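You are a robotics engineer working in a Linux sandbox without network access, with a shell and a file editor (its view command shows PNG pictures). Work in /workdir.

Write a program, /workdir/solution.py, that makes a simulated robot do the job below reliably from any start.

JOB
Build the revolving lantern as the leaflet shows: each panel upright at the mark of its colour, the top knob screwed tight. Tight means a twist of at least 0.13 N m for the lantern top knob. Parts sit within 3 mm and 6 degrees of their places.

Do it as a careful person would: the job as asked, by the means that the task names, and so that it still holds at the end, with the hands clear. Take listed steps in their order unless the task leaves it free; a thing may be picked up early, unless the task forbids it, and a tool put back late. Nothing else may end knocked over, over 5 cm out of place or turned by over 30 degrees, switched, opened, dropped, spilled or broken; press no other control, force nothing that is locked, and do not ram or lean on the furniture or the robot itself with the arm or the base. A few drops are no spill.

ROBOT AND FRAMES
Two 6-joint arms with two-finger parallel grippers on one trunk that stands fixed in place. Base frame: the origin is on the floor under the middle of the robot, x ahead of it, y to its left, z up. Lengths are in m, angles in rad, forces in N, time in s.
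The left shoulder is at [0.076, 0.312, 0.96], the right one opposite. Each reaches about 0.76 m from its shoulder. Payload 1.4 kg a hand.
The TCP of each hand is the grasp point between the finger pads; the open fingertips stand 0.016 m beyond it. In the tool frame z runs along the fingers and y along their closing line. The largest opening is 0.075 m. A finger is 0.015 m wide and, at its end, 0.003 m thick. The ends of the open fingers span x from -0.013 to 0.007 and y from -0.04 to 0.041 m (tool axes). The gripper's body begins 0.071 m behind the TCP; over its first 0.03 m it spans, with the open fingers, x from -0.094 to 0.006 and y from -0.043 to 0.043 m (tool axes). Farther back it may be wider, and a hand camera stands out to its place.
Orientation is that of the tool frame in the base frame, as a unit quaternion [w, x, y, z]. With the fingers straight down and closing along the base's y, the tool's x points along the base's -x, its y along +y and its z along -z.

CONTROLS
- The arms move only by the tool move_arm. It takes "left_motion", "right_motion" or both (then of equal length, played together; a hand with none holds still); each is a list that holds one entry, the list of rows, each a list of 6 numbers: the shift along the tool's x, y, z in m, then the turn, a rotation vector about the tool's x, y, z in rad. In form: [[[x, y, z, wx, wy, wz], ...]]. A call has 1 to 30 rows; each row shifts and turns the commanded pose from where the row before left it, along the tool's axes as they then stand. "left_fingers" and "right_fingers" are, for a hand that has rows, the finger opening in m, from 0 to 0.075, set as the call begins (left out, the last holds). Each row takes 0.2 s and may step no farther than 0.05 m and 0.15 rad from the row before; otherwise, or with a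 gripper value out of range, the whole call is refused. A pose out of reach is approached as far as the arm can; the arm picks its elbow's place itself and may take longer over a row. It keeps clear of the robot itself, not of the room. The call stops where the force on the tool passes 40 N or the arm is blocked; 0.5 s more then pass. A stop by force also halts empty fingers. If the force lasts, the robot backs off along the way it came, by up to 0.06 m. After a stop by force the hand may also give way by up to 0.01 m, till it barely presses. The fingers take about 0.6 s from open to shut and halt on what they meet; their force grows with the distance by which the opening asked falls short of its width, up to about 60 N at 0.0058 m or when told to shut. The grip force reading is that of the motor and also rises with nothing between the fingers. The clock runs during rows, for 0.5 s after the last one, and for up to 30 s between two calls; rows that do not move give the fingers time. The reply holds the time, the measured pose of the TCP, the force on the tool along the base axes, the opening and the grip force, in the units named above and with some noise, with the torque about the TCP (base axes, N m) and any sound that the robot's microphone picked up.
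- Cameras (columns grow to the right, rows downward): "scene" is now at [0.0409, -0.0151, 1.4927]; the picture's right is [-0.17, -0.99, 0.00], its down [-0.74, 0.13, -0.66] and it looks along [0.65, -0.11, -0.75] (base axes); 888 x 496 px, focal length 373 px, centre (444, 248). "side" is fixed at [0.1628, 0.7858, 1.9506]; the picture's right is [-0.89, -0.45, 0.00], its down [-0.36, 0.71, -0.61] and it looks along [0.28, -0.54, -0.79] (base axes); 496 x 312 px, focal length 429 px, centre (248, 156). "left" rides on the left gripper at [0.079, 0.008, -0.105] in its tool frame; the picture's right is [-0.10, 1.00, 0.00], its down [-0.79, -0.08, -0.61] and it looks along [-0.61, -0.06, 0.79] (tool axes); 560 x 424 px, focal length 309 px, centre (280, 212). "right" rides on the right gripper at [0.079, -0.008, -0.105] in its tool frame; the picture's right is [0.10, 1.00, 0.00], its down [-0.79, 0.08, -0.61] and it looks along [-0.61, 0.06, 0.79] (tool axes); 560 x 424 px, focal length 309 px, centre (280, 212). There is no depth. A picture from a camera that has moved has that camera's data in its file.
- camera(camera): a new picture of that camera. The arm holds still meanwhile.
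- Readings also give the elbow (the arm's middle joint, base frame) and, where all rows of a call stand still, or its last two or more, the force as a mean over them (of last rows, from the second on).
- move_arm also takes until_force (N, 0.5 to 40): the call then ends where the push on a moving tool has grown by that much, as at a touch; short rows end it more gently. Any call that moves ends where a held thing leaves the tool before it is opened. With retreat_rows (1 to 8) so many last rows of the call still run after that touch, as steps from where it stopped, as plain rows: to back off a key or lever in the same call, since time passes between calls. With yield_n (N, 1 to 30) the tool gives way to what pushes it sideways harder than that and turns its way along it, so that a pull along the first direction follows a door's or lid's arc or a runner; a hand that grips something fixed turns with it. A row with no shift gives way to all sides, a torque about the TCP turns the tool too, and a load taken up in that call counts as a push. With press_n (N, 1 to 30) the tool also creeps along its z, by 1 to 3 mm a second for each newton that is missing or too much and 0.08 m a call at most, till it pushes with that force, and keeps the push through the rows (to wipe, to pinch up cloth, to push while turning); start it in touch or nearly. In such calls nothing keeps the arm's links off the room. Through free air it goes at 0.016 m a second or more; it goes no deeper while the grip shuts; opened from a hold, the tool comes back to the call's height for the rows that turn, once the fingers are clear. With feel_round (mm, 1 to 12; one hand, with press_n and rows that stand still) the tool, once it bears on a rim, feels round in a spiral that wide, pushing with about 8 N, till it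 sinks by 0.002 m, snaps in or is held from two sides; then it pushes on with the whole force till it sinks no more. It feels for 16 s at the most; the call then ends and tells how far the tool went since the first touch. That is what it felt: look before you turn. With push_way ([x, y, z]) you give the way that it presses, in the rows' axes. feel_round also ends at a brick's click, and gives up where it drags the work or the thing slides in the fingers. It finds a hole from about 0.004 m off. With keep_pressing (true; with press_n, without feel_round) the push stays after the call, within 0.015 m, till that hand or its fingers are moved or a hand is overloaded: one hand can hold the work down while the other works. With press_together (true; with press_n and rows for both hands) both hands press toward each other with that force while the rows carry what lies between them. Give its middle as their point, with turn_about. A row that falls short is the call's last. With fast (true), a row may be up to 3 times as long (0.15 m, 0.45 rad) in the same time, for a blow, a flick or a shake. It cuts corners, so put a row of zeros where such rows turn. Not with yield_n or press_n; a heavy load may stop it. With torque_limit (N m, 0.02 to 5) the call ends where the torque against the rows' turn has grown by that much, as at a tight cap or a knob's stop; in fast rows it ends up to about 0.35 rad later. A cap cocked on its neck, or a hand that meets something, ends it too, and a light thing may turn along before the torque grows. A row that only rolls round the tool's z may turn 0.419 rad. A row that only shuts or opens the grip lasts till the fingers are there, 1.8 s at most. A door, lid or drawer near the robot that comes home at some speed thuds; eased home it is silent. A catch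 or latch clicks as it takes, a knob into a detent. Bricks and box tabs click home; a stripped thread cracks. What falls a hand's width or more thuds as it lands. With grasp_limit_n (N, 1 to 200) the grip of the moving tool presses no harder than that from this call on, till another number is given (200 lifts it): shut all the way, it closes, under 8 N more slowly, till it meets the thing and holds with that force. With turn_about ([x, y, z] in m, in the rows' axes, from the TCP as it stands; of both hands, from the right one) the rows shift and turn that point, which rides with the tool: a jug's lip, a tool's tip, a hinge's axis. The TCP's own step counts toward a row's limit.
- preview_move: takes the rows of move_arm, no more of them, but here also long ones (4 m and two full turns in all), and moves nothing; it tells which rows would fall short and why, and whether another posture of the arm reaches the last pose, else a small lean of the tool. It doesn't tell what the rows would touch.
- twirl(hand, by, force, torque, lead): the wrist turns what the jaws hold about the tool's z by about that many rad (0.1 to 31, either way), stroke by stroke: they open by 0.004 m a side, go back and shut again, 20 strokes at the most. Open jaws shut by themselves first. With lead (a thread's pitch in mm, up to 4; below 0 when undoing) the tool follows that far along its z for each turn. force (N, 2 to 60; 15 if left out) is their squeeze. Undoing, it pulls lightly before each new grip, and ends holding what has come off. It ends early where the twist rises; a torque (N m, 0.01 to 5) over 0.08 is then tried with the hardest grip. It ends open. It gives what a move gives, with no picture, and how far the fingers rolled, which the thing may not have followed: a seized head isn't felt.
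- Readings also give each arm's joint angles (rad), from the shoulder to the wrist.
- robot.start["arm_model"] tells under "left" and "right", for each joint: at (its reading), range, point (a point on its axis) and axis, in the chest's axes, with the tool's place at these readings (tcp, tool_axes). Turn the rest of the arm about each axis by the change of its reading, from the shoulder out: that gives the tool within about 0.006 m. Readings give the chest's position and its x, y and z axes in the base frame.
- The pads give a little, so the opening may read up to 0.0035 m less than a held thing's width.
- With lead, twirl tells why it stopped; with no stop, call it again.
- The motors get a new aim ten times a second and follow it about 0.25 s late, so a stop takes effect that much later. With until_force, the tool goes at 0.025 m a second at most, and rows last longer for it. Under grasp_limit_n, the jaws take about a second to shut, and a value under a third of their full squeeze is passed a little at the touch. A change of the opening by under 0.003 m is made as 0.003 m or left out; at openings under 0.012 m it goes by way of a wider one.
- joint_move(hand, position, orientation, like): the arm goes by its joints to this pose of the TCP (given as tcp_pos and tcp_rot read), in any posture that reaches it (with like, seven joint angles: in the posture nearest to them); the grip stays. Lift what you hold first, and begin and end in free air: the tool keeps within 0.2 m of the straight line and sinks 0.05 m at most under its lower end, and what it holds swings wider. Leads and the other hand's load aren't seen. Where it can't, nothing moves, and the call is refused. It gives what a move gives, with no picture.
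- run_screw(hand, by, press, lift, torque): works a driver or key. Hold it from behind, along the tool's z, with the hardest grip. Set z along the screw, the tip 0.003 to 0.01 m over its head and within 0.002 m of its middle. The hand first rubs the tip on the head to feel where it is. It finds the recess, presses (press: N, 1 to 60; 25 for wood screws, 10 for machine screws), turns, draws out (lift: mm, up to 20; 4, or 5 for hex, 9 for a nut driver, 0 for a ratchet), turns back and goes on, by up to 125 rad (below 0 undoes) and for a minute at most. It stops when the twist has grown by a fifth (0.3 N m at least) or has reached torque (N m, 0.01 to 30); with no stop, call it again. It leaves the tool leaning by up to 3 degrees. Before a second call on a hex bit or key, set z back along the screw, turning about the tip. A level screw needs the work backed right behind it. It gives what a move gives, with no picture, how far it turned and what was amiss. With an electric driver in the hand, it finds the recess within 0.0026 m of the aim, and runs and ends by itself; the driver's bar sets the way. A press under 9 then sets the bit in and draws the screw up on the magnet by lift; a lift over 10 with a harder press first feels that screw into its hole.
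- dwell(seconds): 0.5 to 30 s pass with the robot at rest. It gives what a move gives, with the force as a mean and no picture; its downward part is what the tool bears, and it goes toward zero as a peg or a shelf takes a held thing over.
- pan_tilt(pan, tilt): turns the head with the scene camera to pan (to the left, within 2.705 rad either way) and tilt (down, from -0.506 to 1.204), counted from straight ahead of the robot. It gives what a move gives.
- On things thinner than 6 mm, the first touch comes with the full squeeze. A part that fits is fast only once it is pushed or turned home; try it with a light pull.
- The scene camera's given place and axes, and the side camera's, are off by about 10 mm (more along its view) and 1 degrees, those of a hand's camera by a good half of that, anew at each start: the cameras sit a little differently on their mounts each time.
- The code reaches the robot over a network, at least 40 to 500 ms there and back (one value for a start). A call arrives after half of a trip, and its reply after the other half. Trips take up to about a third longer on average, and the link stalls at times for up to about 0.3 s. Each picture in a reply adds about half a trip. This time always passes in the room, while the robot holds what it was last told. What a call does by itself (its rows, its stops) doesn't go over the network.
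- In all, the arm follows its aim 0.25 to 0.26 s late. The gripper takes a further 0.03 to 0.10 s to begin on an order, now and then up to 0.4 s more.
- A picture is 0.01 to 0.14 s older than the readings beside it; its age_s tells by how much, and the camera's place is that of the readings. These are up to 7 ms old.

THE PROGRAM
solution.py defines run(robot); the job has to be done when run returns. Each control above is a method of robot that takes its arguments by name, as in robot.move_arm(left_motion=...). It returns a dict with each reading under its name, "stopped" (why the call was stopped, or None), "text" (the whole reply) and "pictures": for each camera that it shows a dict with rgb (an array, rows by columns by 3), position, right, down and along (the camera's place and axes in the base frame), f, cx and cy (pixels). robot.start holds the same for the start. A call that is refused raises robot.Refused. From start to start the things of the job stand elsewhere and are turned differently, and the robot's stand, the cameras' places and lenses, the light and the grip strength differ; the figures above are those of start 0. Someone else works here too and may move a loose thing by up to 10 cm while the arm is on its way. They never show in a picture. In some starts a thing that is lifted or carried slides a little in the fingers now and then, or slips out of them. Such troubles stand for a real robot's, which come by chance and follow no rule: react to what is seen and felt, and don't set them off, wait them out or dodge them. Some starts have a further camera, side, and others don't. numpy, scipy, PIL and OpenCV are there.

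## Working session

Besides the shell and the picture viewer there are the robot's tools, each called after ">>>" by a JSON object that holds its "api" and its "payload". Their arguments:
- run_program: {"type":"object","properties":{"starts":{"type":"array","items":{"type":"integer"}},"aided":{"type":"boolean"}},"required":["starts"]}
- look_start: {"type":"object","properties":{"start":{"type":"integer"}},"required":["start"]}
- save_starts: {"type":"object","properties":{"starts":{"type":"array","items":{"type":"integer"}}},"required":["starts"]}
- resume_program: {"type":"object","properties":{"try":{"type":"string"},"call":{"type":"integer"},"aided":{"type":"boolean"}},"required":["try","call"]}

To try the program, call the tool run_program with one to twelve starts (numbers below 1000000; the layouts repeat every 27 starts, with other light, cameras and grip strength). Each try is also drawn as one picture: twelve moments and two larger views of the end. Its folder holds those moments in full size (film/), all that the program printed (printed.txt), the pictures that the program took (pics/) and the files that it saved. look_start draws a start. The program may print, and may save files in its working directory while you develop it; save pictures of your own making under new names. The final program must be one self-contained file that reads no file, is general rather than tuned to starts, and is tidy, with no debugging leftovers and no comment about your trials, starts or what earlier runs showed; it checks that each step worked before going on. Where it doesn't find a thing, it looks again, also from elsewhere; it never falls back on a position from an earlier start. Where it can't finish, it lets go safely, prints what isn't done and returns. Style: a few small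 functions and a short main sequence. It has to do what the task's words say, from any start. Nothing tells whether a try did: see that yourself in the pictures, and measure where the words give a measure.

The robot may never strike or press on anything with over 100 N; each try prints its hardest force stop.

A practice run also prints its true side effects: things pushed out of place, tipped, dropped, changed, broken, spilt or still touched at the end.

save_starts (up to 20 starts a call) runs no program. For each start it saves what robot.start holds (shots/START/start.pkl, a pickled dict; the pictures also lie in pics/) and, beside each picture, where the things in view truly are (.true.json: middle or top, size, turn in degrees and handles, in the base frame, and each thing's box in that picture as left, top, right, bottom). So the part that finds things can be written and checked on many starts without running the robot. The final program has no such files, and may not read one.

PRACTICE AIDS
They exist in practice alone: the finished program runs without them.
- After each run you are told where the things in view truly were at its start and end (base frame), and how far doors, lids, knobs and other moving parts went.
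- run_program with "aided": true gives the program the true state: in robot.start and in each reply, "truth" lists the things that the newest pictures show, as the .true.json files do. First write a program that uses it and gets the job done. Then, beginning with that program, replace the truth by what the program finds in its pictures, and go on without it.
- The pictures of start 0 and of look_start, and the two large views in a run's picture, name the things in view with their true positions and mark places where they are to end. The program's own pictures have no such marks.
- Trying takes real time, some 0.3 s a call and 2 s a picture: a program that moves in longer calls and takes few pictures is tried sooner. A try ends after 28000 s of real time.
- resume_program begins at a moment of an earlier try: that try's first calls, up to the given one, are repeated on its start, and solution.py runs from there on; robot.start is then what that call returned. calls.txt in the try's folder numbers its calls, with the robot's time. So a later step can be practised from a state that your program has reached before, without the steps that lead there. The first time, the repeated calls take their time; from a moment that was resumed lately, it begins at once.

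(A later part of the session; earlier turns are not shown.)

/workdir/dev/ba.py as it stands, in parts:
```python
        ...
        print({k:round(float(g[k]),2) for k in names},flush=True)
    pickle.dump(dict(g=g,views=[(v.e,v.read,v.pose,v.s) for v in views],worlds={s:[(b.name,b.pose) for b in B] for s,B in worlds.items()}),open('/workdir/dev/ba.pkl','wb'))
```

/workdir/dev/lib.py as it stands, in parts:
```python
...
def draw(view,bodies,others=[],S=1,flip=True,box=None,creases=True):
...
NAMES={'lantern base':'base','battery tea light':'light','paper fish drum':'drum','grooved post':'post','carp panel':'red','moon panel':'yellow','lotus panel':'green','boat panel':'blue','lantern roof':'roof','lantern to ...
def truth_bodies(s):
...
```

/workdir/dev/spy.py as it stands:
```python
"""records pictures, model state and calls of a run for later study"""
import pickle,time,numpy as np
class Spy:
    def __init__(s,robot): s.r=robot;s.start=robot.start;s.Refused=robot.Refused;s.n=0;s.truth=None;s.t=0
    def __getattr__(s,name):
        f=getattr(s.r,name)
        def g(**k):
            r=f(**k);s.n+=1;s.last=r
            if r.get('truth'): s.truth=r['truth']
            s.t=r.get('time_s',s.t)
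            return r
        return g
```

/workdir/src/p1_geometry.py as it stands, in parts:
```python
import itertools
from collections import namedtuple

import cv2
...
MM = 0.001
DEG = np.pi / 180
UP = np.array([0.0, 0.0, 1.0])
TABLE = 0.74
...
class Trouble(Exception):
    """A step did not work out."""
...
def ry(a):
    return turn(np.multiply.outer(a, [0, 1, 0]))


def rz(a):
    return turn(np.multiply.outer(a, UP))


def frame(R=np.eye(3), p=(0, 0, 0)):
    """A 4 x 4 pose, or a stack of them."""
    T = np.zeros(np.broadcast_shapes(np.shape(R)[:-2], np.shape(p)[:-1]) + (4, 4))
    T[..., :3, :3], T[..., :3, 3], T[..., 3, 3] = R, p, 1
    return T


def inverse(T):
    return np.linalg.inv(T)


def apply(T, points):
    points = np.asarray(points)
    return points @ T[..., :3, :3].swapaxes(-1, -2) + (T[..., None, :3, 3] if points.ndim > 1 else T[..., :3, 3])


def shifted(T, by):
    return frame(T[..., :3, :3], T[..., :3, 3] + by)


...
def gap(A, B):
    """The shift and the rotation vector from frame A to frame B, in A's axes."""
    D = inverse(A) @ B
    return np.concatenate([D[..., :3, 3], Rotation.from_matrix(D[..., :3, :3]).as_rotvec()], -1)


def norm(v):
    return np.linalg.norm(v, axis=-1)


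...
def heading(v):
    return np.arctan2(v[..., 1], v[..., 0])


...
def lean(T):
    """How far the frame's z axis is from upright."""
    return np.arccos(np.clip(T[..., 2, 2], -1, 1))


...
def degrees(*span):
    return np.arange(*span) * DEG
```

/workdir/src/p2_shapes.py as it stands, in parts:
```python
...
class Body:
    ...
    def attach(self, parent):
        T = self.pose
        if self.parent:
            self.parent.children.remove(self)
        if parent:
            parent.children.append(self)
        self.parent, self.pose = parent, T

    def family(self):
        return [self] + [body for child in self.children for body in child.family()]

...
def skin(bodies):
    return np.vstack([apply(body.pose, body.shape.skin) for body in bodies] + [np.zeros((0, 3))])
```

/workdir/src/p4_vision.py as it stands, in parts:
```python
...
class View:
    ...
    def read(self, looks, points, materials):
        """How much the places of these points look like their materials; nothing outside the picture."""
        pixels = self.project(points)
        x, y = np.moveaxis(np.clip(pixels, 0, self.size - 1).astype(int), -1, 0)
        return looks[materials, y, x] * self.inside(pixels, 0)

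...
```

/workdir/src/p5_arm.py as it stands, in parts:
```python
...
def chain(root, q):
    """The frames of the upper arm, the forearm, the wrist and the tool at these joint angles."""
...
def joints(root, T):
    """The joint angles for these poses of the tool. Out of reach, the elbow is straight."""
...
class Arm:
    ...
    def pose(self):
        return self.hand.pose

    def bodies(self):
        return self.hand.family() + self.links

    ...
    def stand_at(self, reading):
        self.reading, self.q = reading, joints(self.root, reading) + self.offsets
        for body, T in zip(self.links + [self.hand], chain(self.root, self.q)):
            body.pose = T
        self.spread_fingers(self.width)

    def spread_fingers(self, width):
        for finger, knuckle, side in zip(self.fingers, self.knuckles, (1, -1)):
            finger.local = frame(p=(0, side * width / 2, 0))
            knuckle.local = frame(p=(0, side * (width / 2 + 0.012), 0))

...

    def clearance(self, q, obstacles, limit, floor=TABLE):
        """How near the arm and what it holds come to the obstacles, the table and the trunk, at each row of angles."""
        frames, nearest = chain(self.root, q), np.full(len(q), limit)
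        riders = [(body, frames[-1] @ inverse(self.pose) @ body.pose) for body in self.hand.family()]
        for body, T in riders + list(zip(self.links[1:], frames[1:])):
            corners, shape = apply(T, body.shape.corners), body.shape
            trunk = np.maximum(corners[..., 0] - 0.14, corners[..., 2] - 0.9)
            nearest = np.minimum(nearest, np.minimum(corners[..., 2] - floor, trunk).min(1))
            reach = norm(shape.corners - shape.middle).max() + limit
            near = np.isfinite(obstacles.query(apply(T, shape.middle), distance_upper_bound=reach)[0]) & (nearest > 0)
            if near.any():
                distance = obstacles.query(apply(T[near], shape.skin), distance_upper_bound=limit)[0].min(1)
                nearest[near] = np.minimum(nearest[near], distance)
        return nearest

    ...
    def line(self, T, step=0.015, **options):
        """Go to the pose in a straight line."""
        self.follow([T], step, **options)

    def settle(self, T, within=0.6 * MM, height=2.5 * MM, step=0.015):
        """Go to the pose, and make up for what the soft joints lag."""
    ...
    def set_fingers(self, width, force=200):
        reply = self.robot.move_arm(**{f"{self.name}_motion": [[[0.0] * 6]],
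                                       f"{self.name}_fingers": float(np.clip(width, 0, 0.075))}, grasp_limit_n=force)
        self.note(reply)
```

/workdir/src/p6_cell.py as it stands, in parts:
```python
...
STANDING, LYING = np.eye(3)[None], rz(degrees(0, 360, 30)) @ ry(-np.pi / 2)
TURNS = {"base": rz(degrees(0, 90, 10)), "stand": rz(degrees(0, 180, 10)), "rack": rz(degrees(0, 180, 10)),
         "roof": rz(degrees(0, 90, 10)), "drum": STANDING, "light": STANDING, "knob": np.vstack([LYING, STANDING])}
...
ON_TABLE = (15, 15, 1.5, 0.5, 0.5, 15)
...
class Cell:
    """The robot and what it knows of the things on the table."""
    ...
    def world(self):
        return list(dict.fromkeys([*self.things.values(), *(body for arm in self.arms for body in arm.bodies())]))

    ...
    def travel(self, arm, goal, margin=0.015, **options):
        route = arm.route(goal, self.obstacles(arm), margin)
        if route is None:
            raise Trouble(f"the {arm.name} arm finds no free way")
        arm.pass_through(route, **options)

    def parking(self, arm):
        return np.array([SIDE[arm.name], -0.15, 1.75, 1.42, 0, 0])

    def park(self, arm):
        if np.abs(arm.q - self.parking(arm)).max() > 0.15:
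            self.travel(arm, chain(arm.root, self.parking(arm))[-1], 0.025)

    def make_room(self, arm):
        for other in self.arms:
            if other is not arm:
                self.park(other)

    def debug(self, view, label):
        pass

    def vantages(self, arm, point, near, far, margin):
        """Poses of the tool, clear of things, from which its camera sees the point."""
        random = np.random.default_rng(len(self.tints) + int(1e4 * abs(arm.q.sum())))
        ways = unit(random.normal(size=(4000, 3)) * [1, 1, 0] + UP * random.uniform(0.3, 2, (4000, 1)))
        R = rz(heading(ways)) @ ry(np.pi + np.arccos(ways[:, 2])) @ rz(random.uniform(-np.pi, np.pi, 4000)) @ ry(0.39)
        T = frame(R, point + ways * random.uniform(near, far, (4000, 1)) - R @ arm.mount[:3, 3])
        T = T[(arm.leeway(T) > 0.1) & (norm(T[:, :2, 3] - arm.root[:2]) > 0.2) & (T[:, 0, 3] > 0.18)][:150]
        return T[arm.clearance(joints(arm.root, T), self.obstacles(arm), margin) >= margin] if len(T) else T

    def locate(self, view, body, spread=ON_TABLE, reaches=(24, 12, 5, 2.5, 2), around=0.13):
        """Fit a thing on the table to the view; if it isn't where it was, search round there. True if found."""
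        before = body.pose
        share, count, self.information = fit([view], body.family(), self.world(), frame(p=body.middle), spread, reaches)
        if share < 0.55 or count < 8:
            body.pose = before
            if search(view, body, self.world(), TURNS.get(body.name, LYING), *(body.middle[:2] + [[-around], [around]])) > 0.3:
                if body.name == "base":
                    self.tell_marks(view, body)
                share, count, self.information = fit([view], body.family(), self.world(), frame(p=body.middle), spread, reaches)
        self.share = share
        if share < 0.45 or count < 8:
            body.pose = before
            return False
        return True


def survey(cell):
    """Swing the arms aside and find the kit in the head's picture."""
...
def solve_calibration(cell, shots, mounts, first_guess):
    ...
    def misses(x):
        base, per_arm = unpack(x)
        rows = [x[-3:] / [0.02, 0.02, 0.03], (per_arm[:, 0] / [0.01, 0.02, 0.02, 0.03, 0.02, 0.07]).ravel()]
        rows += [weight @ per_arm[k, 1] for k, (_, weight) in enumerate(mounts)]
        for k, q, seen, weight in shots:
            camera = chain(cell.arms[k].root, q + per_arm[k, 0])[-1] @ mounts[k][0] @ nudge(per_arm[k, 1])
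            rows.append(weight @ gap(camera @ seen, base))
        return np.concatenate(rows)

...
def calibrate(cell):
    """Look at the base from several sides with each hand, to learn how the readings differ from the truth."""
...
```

>>> {"api": "run_program", "payload": {"starts": [0,1], "aided": true}}

```text
start 0: the program ran to its end; ended at 85 s after 29 calls; force stops 0; side effects: none; picture: runs/009_start0/film.png
truly, at the start (base frame, m): lantern base middle [0.485, 0.062, 0.83], turned -62.0 degrees; battery tea light middle [0.353, -0.097, 0.755], turned 109.0 degrees; paper fish drum middle [0.589, -0.144, 0.774], turned -162.0 degrees; grooved post middle [0.438, 0.391, 0.824], turned -72.0 degrees; grooved post middle [0.453, 0.345, 0.824], turned -72.0 degrees; grooved post middle [0.468, 0.3, 0.824], turned -72.0 degrees; grooved post middle [0.482, 0.254, 0.824], turned -72.0 degrees; carp panel middle [0.553, -0.344, 0.805], turned -97.0 degrees; moon panel middle [0.404, -0.325, 0.805], turned -97.0 degrees; lotus panel middle [0.5, -0.337, 0.805], turned -97.0 degrees; boat panel middle [0.454, -0.331, 0.805], turned -97.0 degrees; lantern roof middle [0.71, 0.321, 0.752], turned -47.0 degrees; lantern top knob middle [0.448, -0.138, 0.753], turned -6.0 degrees; slotted block middle [0.477, -0.334, 0.753], turned -97.0 degrees; post block middle [0.46, 0.323, 0.752], turned -72.0 degrees
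truly, at the end (base frame, m): lantern base middle [0.485, 0.062, 0.83], turned -62.0 degrees; battery tea light middle [0.353, -0.097, 0.755], turned 109.0 degrees; paper fish drum middle [0.589, -0.144, 0.774], turned -162.0 degrees; grooved post middle [0.438, 0.391, 0.824], turned -72.0 degrees; grooved post middle [0.453, 0.345, 0.824], turned -72.0 degrees; grooved post middle [0.468, 0.3, 0.824], turned -72.0 degrees; grooved post middle [0.482, 0.254, 0.824], turned -72.0 degrees; carp panel middle [0.553, -0.344, 0.805], turned -97.0 degrees; moon panel middle [0.404, -0.325, 0.805], turned -97.0 degrees; lotus panel middle [0.5, -0.337, 0.805], turned -97.0 degrees; boat panel middle [0.454, -0.331, 0.805], turned -97.0 degrees; lantern roof middle [0.71, 0.321, 0.752], turned -47.0 degrees; lantern top knob middle [0.448, -0.138, 0.753], turned -6.0 degrees; post block middle [0.46, 0.323, 0.752], turned -72.0 degrees; slotted block middle [0.477, -0.334, 0.753], turned -97.0 degrees
calibration [1.3 0.7 1.4 1.3 1.3 1.1] 3.4 [array([ 0.8, -0.3,  0.5, -0.4,  0.9, -4.6]), array([ 0.1,  0.3, -0. , -0.6, -0.4,  6.8])] [0.4899 0.0662 0.74  ] -61.829852814544196
29 85.1 131.92238903045654
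base [ 4.9  4.2 -0.2] [4.1 3.9 0.9] [   0.75 3473.67]
stand [-16.7   8.1  -3.5] [ 4.3  4.1 -0.8] [   0.49 1610.23]
rack [-4.9 18.4 -3.1] [ 7.4  2.2 -1.9] [  0.48 515.67]
roof [-25.6  10.5  -1.8] [ 3.5  4.4 -0.9] [  0.81 967.52]
drum [-13.6  19.8  -0.6] [ 3.4  6.8 -0.2] [  0.57 332.87]
light [-8.6 13.8  0.4] [6.6 3.8 1.8] [  0.59 134.41]
knob [-2.5 16.   3.5] [11.1  5.2  5.1] [ 0.44 59.89]

start 1: the program ran to its end; ended at 81 s after 28 calls; force stops 0; side effects: none; picture: runs/009_start1/film.png
truly, at the start (base frame, m): lantern base middle [0.468, -0.008, 0.83], turned 56.0 degrees; battery tea light middle [0.503, 0.154, 0.755], turned 111.0 degrees; paper fish drum middle [0.627, 0.173, 0.774], turned -176.0 degrees; grooved post middle [0.367, 0.374, 0.824], turned -93.0 degrees; grooved post middle [0.365, 0.326, 0.824], turned -93.0 degrees; grooved post middle [0.362, 0.278, 0.824], turned -93.0 degrees; grooved post middle [0.359, 0.23, 0.824], turned -93.0 degrees; carp panel middle [0.514, -0.213, 0.805], turned -65.0 degrees; moon panel middle [0.378, -0.276, 0.805], turned -65.0 degrees; lotus panel middle [0.465, -0.236, 0.805], turned -65.0 degrees; boat panel middle [0.423, -0.255, 0.805], turned -65.0 degrees; lantern roof middle [0.588, 0.348, 0.752], turned 159.0 degrees; lantern top knob middle [0.617, -0.029, 0.753], turned -25.0 degrees; slotted block middle [0.444, -0.246, 0.753], turned -65.0 degrees; post block middle [0.363, 0.302, 0.752], turned -93.0 degrees
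truly, at the end (base frame, m): lantern base middle [0.468, -0.008, 0.83], turned 56.0 degrees; battery tea light middle [0.503, 0.154, 0.755], turned 111.0 degrees; paper fish drum middle [0.627, 0.173, 0.774], turned -176.0 degrees; grooved post middle [0.367, 0.374, 0.824], turned -93.0 degrees; grooved post middle [0.365, 0.326, 0.824], turned -93.0 degrees; grooved post middle [0.362, 0.278, 0.824], turned -93.0 degrees; grooved post middle [0.359, 0.23, 0.824], turned -93.0 degrees; carp panel middle [0.514, -0.213, 0.805], turned -65.0 degrees; moon panel middle [0.378, -0.276, 0.805], turned -65.0 degrees; lotus panel middle [0.465, -0.236, 0.805], turned -65.0 degrees; boat panel middle [0.423, -0.255, 0.805], turned -65.0 degrees; lantern roof middle [0.588, 0.348, 0.752], turned 159.0 degrees; lantern top knob middle [0.617, -0.029, 0.753], turned -25.0 degrees; post block middle [0.363, 0.302, 0.752], turned -93.0 degrees
calibration [0.5 1.2 0.5 0.7 0.5 1. ] 3.0 [array([1.8, 0. , 0.9, 2.2, 0.6, 1.4]), array([ 1.5,  0.3, -0.2, -1. , -0.7, -0.8])] [0.467  0.0037 0.74  ] 57.8305151642376
28 81.2 120.36762309074402
base [-1.  11.7 -0.2] [-0.9 11.6  0.2] [   0.83 3561.7 ]
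stand [ -9.5 -11.8  -1.9] [-9.9  9.1 -1.8] [  0.56 868.14]
roof [-13.8 -14.8  -1.3] [-12.3  15.9  -1.1] [  0.67 581.41]
drum [-14.8 -12.   -0.4] [-8.2 16.  -1.1] [  0.76 491.1 ]
light [-13.  -11.2   0.5] [-6.7 12.7  0.2] [  0.79 205.09]
knob [ -7.4 -12.6   3.5] [ 4.7 13.8  4.8] [  0.61 102.31]
```

```bash
cd /workdir; python3 - <<'EOF'
s=open('src/p6_cell.py').read()
s=s.replace("[0.02, 0.03, 0.03, 0.03, 0.03, 0.07]","[0.01, 0.02, 0.02, 0.03, 0.02, 0.07]")
s=s.replace("TURNS[body.name], *(body.middle","TURNS.get(body.name, LYING), *(body.middle")
open('src/p6_cell.py','w').write(s)
s=open('src/p1_geometry.py').read()
s=s.replace("import itertools\n","import itertools\nfrom collections import namedtuple\n")
open('src/p1_geometry.py','w').write(s)
EOF
cat > src/p7_handling.py <<'EOF'
# ---------------------------------------------------------------- taking and putting

# How a part is held: at which points, how wide it is there, how far beyond the TCP the point lies (all in mm),
# after how many degrees round its axis it offers the same sides again, and the grip's force.
Grip = namedtuple("Grip", "points width depth period force")
GRIPS = {
    "base": Grip([(0, 0, 168)], 5.8, 4, 15, 200),
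    "light": Grip([(0, 0, 12.5)], 30, 10, 15, 25),
    "drum": Grip([(0, 0, 63.5)], 15.8, 9, 15, 30),
    "post": Grip([(0, 0, z) for z in (105, 117, 127)], 18, 2, 90, 200),
    "panel": Grip([(x, 0, 111) for x in (0, -15, 15, -30, 30)], 4.1, 3, 180, 200),
    "roof": Grip([(0, 0, 20)], 23.8, 9, 15, 200),
    "knob": Grip([(0, 0, 9)], 25.2, 10, 15, 200),
}
BACK = frame(p=(0, 0, -0.06))
Plan = namedtuple("Plan", "arm part grasp goal lift drop")


def kind(part):
    return "panel" if part.name in MARKS else part.name.split()[0]


def grasps(part):
    """Poses of the tool, in the part's frame, with the closing line level and the fingers at various slants."""
    grip, T = GRIPS[kind(part)], part.pose
    lines = rz(degrees(0, 360, grip.period))[:, :, 1] @ T[:3, :3].T
    R = rz(heading(lines[np.abs(lines[:, 2]) < 0.2]) - np.pi / 2)[:, None] @ ry(np.pi - degrees(-35, 51, 5))
    points = apply(T, np.array(grip.points) * MM)
    return (inverse(T) @ frame(R, points[:, None, None] - R[..., 2] * grip.depth * MM)).reshape(-1, 4, 4)


def stations(T, rise):
    """The tool's poses at a place, on the way straight up from it and on the way back along the fingers."""
    return np.stack([T, shifted(T, rise / 2 * UP), shifted(T, rise * UP), T @ frame(p=BACK[:3, 3] / 2), T @ BACK], -3)


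def plans(cell, part, goals, lift, drop, wish=lambda arm, pick, put: 0):
    """The ways to take the part and put it at one of the goals that are in reach and clear, the best first."""
    held, width, found = grasps(part), GRIPS[kind(part)].width * MM, []
    for arm in cell.arms:
        leeway = arm.leeway(stations(part.pose @ held, lift)).min(-1)
        options = held[leeway > 0.01]
        if len(options):
            put = goals[:, None] @ options
            leeway = np.minimum(leeway[leeway > 0.01], arm.leeway(stations(put, drop)).min(-1))
            cost = 0.15 / (np.clip(leeway, 0, 0.5) + 0.1) + wish(arm, part.pose @ options, put)
            found += [(cost[i, j], arm, options[j], goals[i]) for i, j in np.argwhere(leeway > 0.01)]
    others = cKDTree(skin([body for body in cell.things.values() if body not in part.family()]))
    own, known = cKDTree(skin(part.family())), {}

    def room(arm, T, rise, opening, obstacles):
        key = arm, opening, obstacles, T.round(3).tobytes()
        if key not in known:
            arm.spread_fingers(opening)
            known[key] = arm.clearance(joints(arm.root, stations(T, rise)), obstacles, 0.01, floor=TABLE - 0.002).min()
            arm.spread_fingers(arm.width)
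        return known[key]

    best = []
    for cost, arm, grasp, goal in sorted(found, key=lambda option: option[0])[:6000]:
        if best and cost > best[0][0]:
            yield best.pop(0)[1]
        least = room(arm, part.pose @ grasp, 0, width + 0.022, others)
        if least > 3 * MM and room(arm, part.pose @ grasp, 0, width + 0.022, own) > 1 * MM:
            least = min(least, room(arm, goal @ grasp, drop, width + 0.008, others))
            if least > 3 * MM:
                best.append((cost + 100 * (0.01 - least), Plan(arm, part, grasp, goal, lift, drop)))
                best.sort(key=lambda option: option[0])
    yield from (plan for _, plan in best)


def pick(cell, plan):
    """Look at the part from close by and, if it is where the plan has it, take it. True if it is held."""
    arm, part, grip = plan.arm, plan.part, GRIPS[kind(plan.part)]
    cell.make_room(arm)
    planned = part.pose @ plan.grasp
    cell.travel(arm, planned @ BACK, fingers=grip.width * MM + 0.022, rest=1)
    view = cell.view(arm)
    if not cell.locate(view, part.parent or part):
        raise Trouble(f"the {part.name} is not to be seen where it was")
    if part.parent:
        fit([view], [part], cell.world(), part.pose, (0.7, 0.7, 0.3, 2, 2, 1), (8, 4, 2))
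    change = gap(planned, part.pose @ plan.grasp)
    print(" pick", part.name, arm.name, "tilt", round((np.pi - lean(planned)) / DEG), "change", (change * np.repeat([1e3, 1 / DEG], 3)).round(1), round(cell.share, 2))
    cell.debug(view, f"pick {part.name}")
    if norm(change[:3]) > 0.012 or norm(change[3:]) > 10 * DEG:
        return False
    arm.settle(part.pose @ plan.grasp, 1.5 * MM, 1.5 * MM)
    arm.set_fingers(0, grip.force)
    print(" width", arm.width)
    if not -3.5 * MM < arm.width - grip.width * MM < 2 * MM or arm.width < 0.5 * MM:
        let_go(cell, arm, 0.022)
        raise Trouble(f"the fingers missed the {part.name}")
    part.attach(arm.hand)
    part.local = shifted(inverse(plan.grasp), (part.local @ plan.grasp)[:3, 3] * [1, 0, 1])
    arm.held = part
    arm.line(shifted(arm.pose, (plan.lift + 0.003) * UP), 0.008)
    return True


def let_go(cell, arm, extra=0.008, parent=None):
    """Open the fingers and draw the hand back along them."""
    arm.set_fingers(arm.width + extra + 0.002)
    if arm.held:
        arm.held.attach(parent)
        arm.held = None
    arm.line(arm.pose @ BACK)


def sight(cell, arm):
    """See where the lantern stands and how the part lies in the fingers."""
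    view, part = cell.view(arm), arm.held
    if not cell.locate(view, cell.things["base"], (8, 8, 1.5, 0.4, 0.4, 4), (16, 8, 4, 2)):
        cell.debug(view, "no lantern")
        raise Trouble("the lantern is not to be seen where it was")
    before = part.local
    share, count, _ = fit([view], [part], cell.world(), arm.pose, (3, 0.7, 3, 1, 3, 1.5), (14, 6, 3, 2))
    print("  sight", round(cell.share, 2), round(share, 2), round(count), "in hand", (gap(inverse(before), inverse(part.local)) * np.repeat([1e3, 1 / DEG], 3)).round(1))
    cell.debug(view, f"sight {part.name}")
    return view


def align(cell, arm, seat, height, within=0.5 * MM):
    """Hold the part this high over its seat, which is given in the base's frame."""
    base, part = cell.things["base"], arm.held
    for _ in range(5):
        sight(cell, arm)
        aim = shifted(base.pose @ seat, height * UP)
        miss = gap(aim, part.pose)
        print("  miss", (miss * np.repeat([1e3, 1 / DEG], 3)).round(1))
        if norm(miss[:2]) < within and abs(miss[2]) < 3 * MM and norm(miss[3:]) < 1.2 * DEG:
            return
        arm.settle(aim @ inverse(part.local), within)


'''
EOF
sed -i "\$d" src/p7_handling.py
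python3 - <<'EOF'
s=open('/workdir/src/p5_arm.py').read()
s=s.replace("def clearance(self, q, obstacles, limit=0.03, bodies=None):","def clearance(self, q, obstacles, limit, floor=TABLE):")
s=s.replace("for body in bodies or self.hand.family()]","for body in self.hand.family()]").replace("riders + ([] if bodies else list(zip(self.links[1:], frames[1:])))","riders + list(zip(self.links[1:], frames[1:]))")
s=s.replace("corners[..., 2] - TABLE, trunk","corners[..., 2] - floor, trunk")
open('/workdir/src/p5_arm.py','w').write(s)
s=open('/workdir/src/p6_cell.py').read()
s=s.replace('''    def vantages(self''','''    def make_room(self, arm):
        for other in self.arms:
            if other is not arm:
                self.park(other)

    def debug(self, view, label):
        pass

    def vantages(self''')
open('/workdir/src/p6_cell.py','w').write(s)
EOF
cat > dev/harness.py <<'EOF'
"""dev only: checkpoints, overlays, truth"""
import lib,os
from lib import *
from spy import Spy
def debug(cell,view,label):
    r=cell.robot;r.k=getattr(r.__dict__.get('box'),'k',0)
    n=len(r.shots);r.shots.append(label)
    own=[b for a in cell.arms for b in a.bodies() if b not in cell.things.values()]
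    im=draw(view,list(cell.things.values()),own,S=2,flip=view.image.shape[1]<600)
    cv2.putText(im,f'{n} {label} call {r.n}',(5,25),0,0.8,(255,255,0),2)
    cv2.imwrite(f'v{n:03d}.jpg',im[...,::-1],[1,88])
    pickle.dump(dict(label=label,rgb=view.image.astype(np.uint8),f=view.f,pose=view.pose,tint=view.table_tint,truth=r.truth,bodies=[(b.name,b.pose,b.parent.name if b.parent else None) for b in cell.things.values()],arms=[(a.q,a.width,a.mount) for a in cell.arms]),open(f'v{n:03d}.pkl','wb'))
lib.Cell.debug=debug
def wrap_robot(robot):
    r=Spy(robot);r.shots=[];return r
def save(cell,tag):
    r=cell.robot
    for o in [cell]+cell.arms: o.robot=None
    pickle.dump(cell,open(f'ck_{tag}.pkl','wb'))
    for o in [cell]+cell.arms: o.robot=r
    cell.calls=r.n
    print(f'== {tag}: call {r.n}, {r.t:.0f} s')
    open('ck.txt','a').write(f'{tag} {r.n}\n')
def load(robot,run,tag):
    cell=pickle.load(open(f'/workdir/runs/{run}/ck_{tag}.pkl','rb'))
    robot.n=int(dict(l.split() for l in open(f'/workdir/runs/{run}/ck.txt'))[tag])
    for o in [cell]+cell.arms: o.robot=robot
    return cell
def truth(cell,*names):
    for t in cell.robot.truth or []:
        if NAMES.get(t['name']) in names: print('  TRUE',NAMES[t['name']],t['centre'],t['yaw'],t.get('tilt'),t.get('foot_top_z'))
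EOF
cat > solution.py <<'EOF'
import sys;sys.path.insert(0,'/workdir/dev')
from harness import *
def transfer(c,plan):
    assert pick(c,plan)
def move_base(c,xy):
    base=c.things['base']
    goals=frame(rz(heading(base.pose[:3,0])+degrees(0,360,15)),[*xy,TABLE])
    plan=next(plans(c,base,goals,0.01,0.01,lambda arm,a,b:0.3*(np.pi-lean(a))))
    while not pick(c,plan): plan=next(plans(c,base,goals,0.01,0.01))
    arm=plan.arm
    arm.line(shifted(plan.goal@plan.grasp,0.012*UP),0.015)
    arm.line(plan.goal@plan.grasp,0.006,rest=1)
    let_go(c,arm,0.02)
    v=c.view(arm);print('base',c.locate(v,base),base.pose[:3,3],heading(base.pose[:3,0])/DEG);c.debug(v,'moved');truth(c,'base')
def put_in(c,part,seats,lift,entry,push=0.004,wish=lambda *a:0):
    base=c.things['base']
    while True:
        t=time.time();plan=next(plans(c,part,base.pose@seats,lift,entry+0.02,wish));print(' planned',round(time.time()-t,1))
        if pick(c,plan): break
    arm=plan.arm;seat=inverse(base.pose)@plan.goal
    tool=lambda h:shifted(base.pose@seat,h*UP)@inverse(part.local)
    c.travel(arm,tool(entry+0.02),0.012)
    arm.settle(tool(entry+0.007),1.5*MM)
    align(c,arm,seat,entry+0.005)
    arm.line(tool(-push),0.005,rest=1)
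    print(' seated?',(gap(base.pose@seat,part.pose)*np.repeat([1e3,1/DEG],3)).round(1),c.robot.last[arm.name+'_contact_force'])
    let_go(c,arm,parent=base)
    v=c.view(arm);c.locate(v,base);c.debug(v,'after');truth(c,'base',kind(part))
def run(robot):
    robot=wrap_robot(robot)
    c=Cell(robot)
    survey(c);views=calibrate(c)
    for n in TURNS:
        b=c.things[n];fit(views,b.family(),list(c.things.values()),frame(p=b.middle),ON_TABLE,(24,12,5,2.5,2))
    save(c,'cal')
    move_base(c,[0.40,0.04]);save(c,'base')
    put_in(c,c.things['light'],frame(rz(degrees(0,360,15)),[0,-0.026,0.017]),0.02,0.005);save(c,'light')
    put_in(c,c.things['drum'],frame(rz(degrees(0,360,15)),[0,0,0.058]),0.02,0.122,push=-0.01);save(c,'drum')
EOF
cat > dev/mock.py <<'EOF'
from lib import *
class Dummy: pass
def cell_for(s):
    r=Dummy();r.start=pickle.load(open(f'/workdir/shots/{s}/start.pkl','rb'))
    c=Cell(r);k=0
    B=truth_bodies(s)
    for b in B:
        if b.name=='post': k+=1;b.name=f'post {k}'
        c.things[b.name]=b
    for b in B:
        if b.name.startswith('post'): b.attach(c.things['stand'])
        if b.name in MARKS: b.attach(c.things['rack'])
    for a in c.arms: a.stand_at(chain(a.root,c.parking(a))[-1]);a.aim=a.reading
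    return c
EOF
cat > /tmp/t.py <<'EOF'
import sys;sys.path.insert(0,'/workdir/dev')
from mock import *
c=cell_for(0);base=c.things['base']
def show(part,goals,lift,drop):
    t=time.time();p=next(plans(c,part,goals,lift,drop),None)
    print(part.name,round(time.time()-t,1),p and (p.arm.name,round((np.pi-lean(p.goal@p.grasp))/DEG),joints(p.arm.root,p.goal@p.grasp)))
    return p
p=show(base,frame(rz(heading(base.pose[:3,0])+degrees(0,360,15)),[.4,.04,TABLE]),.01,.01);base.pose=p.goal
show(c.things['light'],base.pose@frame(rz(degrees(0,360,15)),[0,-0.026,0.017]),.02,.025)
show(c.things['drum'],base.pose@frame(rz(degrees(0,360,15)),[0,0,0.058]),.02,.142)
EOF
python3 /tmp/t.py
```

```text
Traceback (most recent call last):
  File "/tmp/t.py", line 8, in <module>
    p=show(base,frame(rz(heading(base.pose[:3,0])+degrees(0,360,15)),[.4,.04,TABLE]),.01,.01);base.pose=p.goal
  File "/tmp/t.py", line 5, in show
    t=time.time();p=next(plans(c,part,goals,lift,drop),None)
                    ~~~~^^^^^^^^^^^^^^^^^^^^^^^^^^^^^^^^^^^^
  File "/workdir/src/p7_handling.py", line 41, in plans
    leeway = arm.leeway(stations(part.pose @ held, lift)).min(-1)
             ~~~~~~~~~~^^^^^^^^^^^^^^^^^^^^^^^^^^^^^^^^^^
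  File "/workdir/src/p5_arm.py", line 86, in leeway
    q = joints(self.root, T) - self.offsets
        ~~~~~~^^^^^^^^^^^^^^
  File "/workdir/src/p5_arm.py", line 22, in joints
    R = rz(-swing) @ T[..., :3, :3]
        ~~^^^^^^^^
  File "/workdir/src/p1_geometry.py", line 37, in rz
    return turn(np.multiply.outer(a, UP))
  File "/workdir/src/p1_geometry.py", line 25, in turn
    return Rotation.from_rotvec(vector).as_matrix()
           ~~~~~~~~~~~~~~~~~~~~^^^^^^^^
  File "scipy/spatial/transform/_rotation.pyx", line 1280, in scipy.spatial.transform._rotation.Rotation.from_rotvec
ValueError: Expected `rot_vec` to have shape (3,) or (N, 3), got (432, 5, 3)
```

```bash
cd /workdir; ls; wc -l src/*.py dev/*.py; cat src/p1_geometry.py src/p2_shapes.py src/p3_parts.py
```

```text
dev
old
pics
runs
shots
solution.py
src
start0
  100 src/p1_geometry.py
  139 src/p2_shapes.py
   68 src/p3_parts.py
  261 src/p4_vision.py
  187 src/p5_arm.py
  198 src/p6_cell.py
  135 src/p7_handling.py
   87 dev/ba.py
   43 dev/bafinger.py
   31 dev/harness.py
   39 dev/kin.py
   18 dev/kin0.py
   18 dev/kinerr.py
   27 dev/lib.py
   14 dev/mock.py
   33 dev/rb.py
   13 dev/sheet.py
   12 dev/spy.py
   19 dev/t_survey.py
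   30 dev/tints.py
   18 dev/truthworld.py
   10 dev/zoom.py
 1500 total
import itertools
from collections import namedtuple

import cv2
import numpy as np
from scipy.optimize import least_squares
from scipy.sparse.csgraph import dijkstra
from scipy.spatial import ConvexHull, cKDTree
from scipy.spatial.transform import Rotation

MM = 0.001
DEG = np.pi / 180
UP = np.array([0.0, 0.0, 1.0])
TABLE = 0.74
SIDE = {"left": 1, "right": -1}


class Trouble(Exception):
    """A step did not work out."""


# ---------------------------------------------------------------- frames

def turn(vector):
    return Rotation.from_rotvec(vector).as_matrix()


def rx(a):
    return turn(np.multiply.outer(a, [1, 0, 0]))


def ry(a):
    return turn(np.multiply.outer(a, [0, 1, 0]))


def rz(a):
    return turn(np.multiply.outer(a, UP))


def frame(R=np.eye(3), p=(0, 0, 0)):
    """A 4 x 4 pose, or a stack of them."""
    T = np.zeros(np.broadcast_shapes(np.shape(R)[:-2], np.shape(p)[:-1]) + (4, 4))
    T[..., :3, :3], T[..., :3, 3], T[..., 3, 3] = R, p, 1
    return T


def inverse(T):
    return np.linalg.inv(T)


def apply(T, points):
    points = np.asarray(points)
    return points @ T[..., :3, :3].swapaxes(-1, -2) + (T[..., None, :3, 3] if points.ndim > 1 else T[..., :3, 3])


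def shifted(T, by):
    return frame(T[..., :3, :3], T[..., :3, 3] + by)


def nudge(d):
    """The frame that a shift and a rotation vector lead to."""
    return frame(turn(d[..., 3:]), d[..., :3])


def gap(A, B):
    """The shift and the rotation vector from frame A to frame B, in A's axes."""
    D = inverse(A) @ B
    return np.concatenate([D[..., :3, 3], Rotation.from_matrix(D[..., :3, :3]).as_rotvec()], -1)


def norm(v):
    return np.linalg.norm(v, axis=-1)


def unit(v):
    return v / (norm(v)[..., None] + 1e-12)


def heading(v):
    return np.arctan2(v[..., 1], v[..., 0])


def wrap(a, period=2 * np.pi):
    return (a + period / 2) % period - period / 2


def lean(T):
    """How far the frame's z axis is from upright."""
    return np.arccos(np.clip(T[..., 2, 2], -1, 1))


def upright(T):
    """The frame turned the shortest way so that its z axis points up."""
    return frame(turn(unit(np.cross(T[:3, 2], UP)) * lean(T)) @ T[:3, :3], T[:3, 3])


def degrees(*span):
    return np.arange(*span) * DEG


# ---------------------------------------------------------------- shapes

MATERIALS = ["table", "red", "wood", "block", "brass", "white", "yellow", "green", "blue", "grey", "other"]
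M = {name: i for i, name in enumerate(MATERIALS)}


def box(material, *levels, at=(0, 0)):
    """A convex stack of rectangles: levels are (z, half width, half depth) in mm."""
    return material, np.array([(at[0] + i * a, at[1] + j * b, z)
                               for z, a, b in levels for i in (-1, 1) for j in (-1, 1)]) * MM


def lathe(material, *levels, at=(0, 0), sides=24):
    """A convex stack of circles: levels are (z, radius) in mm."""
    angles = np.arange(sides) * 2 * np.pi / sides
    return material, np.array([(at[0] + 1.005 * r * np.cos(a), at[1] + 1.005 * r * np.sin(a), z)
                               for z, r in levels for a in angles]) * MM


def patch(material, z, a, b, at=(0, 0)):
    """A flat mark or the mouth of a hole."""
    return box(material, (z, a, b), (z + 0.04, a, b), at=at)


def disc(z, r, at=(0, 0)):
    """The mouth of a round hole."""
    return lathe("other", (z, r), (z + 0.04, r), at=at)


def quarter(solid, k):
    return solid[0], solid[1] @ rz(k * np.pi / 2).T


def edge_points(hull, spacing):
    """Along each edge: points, with the edge's way, the normals of its two faces, their spacing and sharpness."""
    thick = (hull.max_bound - hull.min_bound).min() > 0.5 * MM
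    for i, neighbours in enumerate(hull.neighbors):
        for corner, j in enumerate(neighbours):
            m, n = hull.equations[i, :3], hull.equations[j, :3]
            a, b = hull.points[np.delete(hull.simplices[i], corner)]
            length = norm(b - a)
            if i < j and m @ n < 0.9999 and length > 0.3 * MM:
                count = max(1, round(length / spacing))
                for t in (np.arange(count) + 0.5) / count:
                    yield np.r_[a + t * (b - a), (b - a) / length, m, n, length / count, thick and m @ n < 0.5]


def skin_points(hulls, spacing):
    """Points all over the hulls' faces, their corners first."""
    points = [hull.points[hull.vertices] for hull in hulls]
    for a, b, c in np.vstack([hull.points[hull.simplices] for hull in hulls]):
        steps = np.linspace(0, 1, int(2 * max(norm(b - a), norm(c - a), norm(c - b)) / spacing) + 2)
        points.append(np.array([a + u * (b - a) + v * (c - a) for u in steps for v in steps if u + v < 1.001]))
    points = np.vstack(points)
    return points[np.unique(np.round(points / spacing), axis=0, return_index=True)[1]]


class Shape:
    """Convex solids, with points on their edges for fitting and on their faces for keeping clear."""

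    def __init__(self, solids, spacing=2.5 * MM, skin=5 * MM):
        hulls = [ConvexHull(points) for _, points in solids]
        faces = [np.unique(h.equations.round(7), axis=0) for h in hulls]
        most = max(map(len, faces))
        self.solids = solids
        self.planes = np.array([np.vstack([f] + [f[:1]] * (most - len(f))) for f in faces])
        self.material = np.array([M[name] for name, _ in solids])
        self.centres = np.array([(h.min_bound + h.max_bound) / 2 for h in hulls])
        self.radii = np.array([norm(h.points - c).max() for h, c in zip(hulls, self.centres)])
        self.corners = np.vstack([points for _, points in solids])
        self.middle = (self.corners.min(0) + self.corners.max(0)) / 2
        self.skin = skin_points(hulls, skin)
        rows = np.array([row for hull in hulls for row in edge_points(hull, spacing)])
        self.points, self.tangents, self.sides = rows[:, :3], rows[:, 3:6], rows[:, 6:12].reshape(-1, 2, 3)
        self.length, self.sharp = rows[:, 12], rows[:, 13] > 0

    def cast(self, origin, rays):
        """How far each unit ray goes till it meets the shape, and the material there."""
        to = self.centres - origin
        along = rays @ to.T
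        i, k = np.nonzero((to ** 2).sum(1) - along ** 2 < self.radii ** 2)
        depth = np.full(along.shape, np.inf)
        rate = np.einsum("npk,nk->np", self.planes[k, :, :3], rays[i]) + 1e-12
        t = -(self.planes @ np.r_[origin, 1])[k] / rate
        enter, leave = np.where(rate < 0, t, -np.inf).max(1), np.where(rate > 0, t, np.inf).min(1)
        depth[i, k] = np.where((enter < leave) & (enter > 0), enter, np.inf)
        return depth.min(1), self.material[depth.argmin(1)]


class Body:
    """A shape at a place. It moves with its parent, if it has one."""

    def __init__(self, name, shape, local=np.eye(4), parent=None):
        self.name, self.shape, self.local, self.parent, self.children = name, shape, local, None, []
        self.attach(parent)
        self.local = local

    @property
    def pose(self):
        return self.parent.pose @ self.local if self.parent else self.local

    @pose.setter
    def pose(self, T):
        self.local = inverse(self.parent.pose) @ T if self.parent else T

    @property
    def middle(self):
        return apply(self.pose, self.shape.middle)

    def attach(self, parent):
        T = self.pose
        if self.parent:
            self.parent.children.remove(self)
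        if parent:
            parent.children.append(self)
        self.parent, self.pose = parent, T

    def family(self):
        return [self] + [body for child in self.children for body in child.family()]

    def cast(self, origin, rays):
        T = self.pose
        return self.shape.cast((origin - T[:3, 3]) @ T[:3, :3], rays @ T[:3, :3])


def cast(bodies, origin, rays):
    """Per ray: the distance to the nearest body, its material and its number (-1 for none)."""
    depth, material, owner = np.full(len(rays), np.inf), np.full(len(rays), M["other"]), np.full(len(rays), -1)
    for number, body in enumerate(bodies):
        d, m = body.cast(origin, rays)
        nearer = d < depth
        depth[nearer], material[nearer], owner[nearer] = d[nearer], m[nearer], number
    return depth, material, owner


def skin(bodies):
    return np.vstack([apply(body.pose, body.shape.skin) for body in bodies] + [np.zeros((0, 3))])


# ---------------------------------------------------------------- the kit and the arm (mm; z = 0 at a part's foot)

MARKS = {"yellow": 0, "green": 1, "blue": 2, "red": 3}


def base_shape():
    solids = [box("red", (0, 76, 76), (22, 76, 76)), disc(22, 16, (0, -26)),
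              lathe("brass", (22, 2.9), (178, 2.9), (179.5, 1.8)), lathe("brass", (106.6, 6.9), (109.8, 6.9))]
    for colour, k in MARKS.items():
        flats = (patch("other", 22, 5.3, 5.3, (56, 56)), patch("white", 22, 5.9, 30.1, (68, 0)),
                 patch(colour, 22.1, 3.9, 28.1, (68, 0)))
        solids += [quarter(flat, k) for flat in flats]
    return Shape(solids, 4 * MM, 4 * MM)


def roof_shape():
    holes = (patch("other", 9, 5.6, 5.6, (56, 56)), patch("other", 9, 16, 16, (28, 28)))
    return Shape([box("red", (0, 73, 73), (9, 73, 73)), lathe("red", (9, 11.9), (24, 11.9)), disc(24, 3.6)]
                 + [quarter(hole, k) for hole in holes for k in range(4)], 4 * MM)


def post_shape():
    rail = "wood", np.vstack([box("wood", (19, 3.1, 3.1), (129, 3.1, 3.1), at=(5.9, 5.9))[1],
                              box("wood", (15, 2.9, 2.9), (133, 2.9, 2.9), at=(6.1, 6.1))[1]])
    core = box("wood", (0, 3.3, 3.3), (2.5, 4.95, 4.95), (145.5, 4.95, 4.95), (148, 3.3, 3.3))
    return Shape([core] + [quarter(rail, k) for k in range(4)], skin=4 * MM)


def panel_shape(colour):
    faces = [box(colour, (6.3, 44.2, 0.02), (112.7, 44.2, 0.02), at=(0, side * 2.07)) for side in (-1, 1)]
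    return Shape([box("wood", (0, 50.5, 2.05), (119, 50.5, 2.05))] + faces, 3 * MM)


def finger_shape(side):
    a, b, c = (6.08, 2.36, 16), (5.35, -0.1, 16), (-4.87, -0.1, 16.2)
    d, e, f = (7.0, 6.77, -12.32), (-14.6, -0.2, 5.4), (7.0, 0.3, -12.32)
    root = [(7.95, 20.69, -48), (-60.48, 2.38, -48), (7.95, 3, -48)]
    return Shape([("grey", np.array(points) * [1, side, 1] * MM) for points in ([a, b, c, d, e, f], [d, e, f] + root)],
                 1 * MM, 4 * MM)


def palm_shape(side):
    return Shape([box("grey", (-101, 50, 44), (-70, 50, 44), at=(-44, 0)),
                  box("grey", (-70, 48, 30), (-56, 48, 30), at=(-42, 0)),
                  lathe("grey", (-200, 36), (-101, 32), at=(-44, 0), sides=8),
                  box("grey", (-121, 42, 5), (-109, 42, 5), at=(28, 6 * side)),
                  box("grey", (-128, 14, 14), (-104, 14, 14), at=(84, 8 * side))], 20 * MM, 8 * MM)


def link_shape(material, length, half_width):
    return Shape([box(material, (-40, half_width, half_width), (length + 40, half_width, half_width))], 0.1, 18 * MM)


SHAPES = {
    "base": base_shape(), "roof": roof_shape(), "post": post_shape(),
    "light": Shape([lathe("white", (0, 15), (17, 15)), lathe("brass", (17, 2), (22, 3.6), (31, 0.6))], 2 * MM, 4 * MM),
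    "drum": Shape([lathe("white", (0, 40), (52, 40)), lathe("wood", (52, 7.9), (68, 7.9))], 3 * MM),
    "knob": Shape([lathe("brass", (0, 11), (2, 12.6), (15.7, 12.6), (20.5, 6.6)),
                   lathe("brass", (20.5, 6.6), (24.7, 7.7), (33, 0.8))], 1.5 * MM, 3 * MM),
    "stand": Shape([box("block", (0, 100, 40), (24, 100, 40))], 5 * MM, 6 * MM),
    "rack": Shape([box("block", (0, 65, 100), (26, 65, 100))], 5 * MM, 6 * MM),
    **{colour: panel_shape(colour) for colour in [*MARKS, "other"]},
}
FINGERS = {side: finger_shape(side) for side in (1, -1)}
KNUCKLE = Shape([box("grey", (-70, 48, 12), (-48, 48, 12), at=(-41, 0))], 20 * MM, 8 * MM)
LINKS = [link_shape("white", 264, 40), link_shape("white", 252, 36), link_shape("grey", 70, 48)]
```

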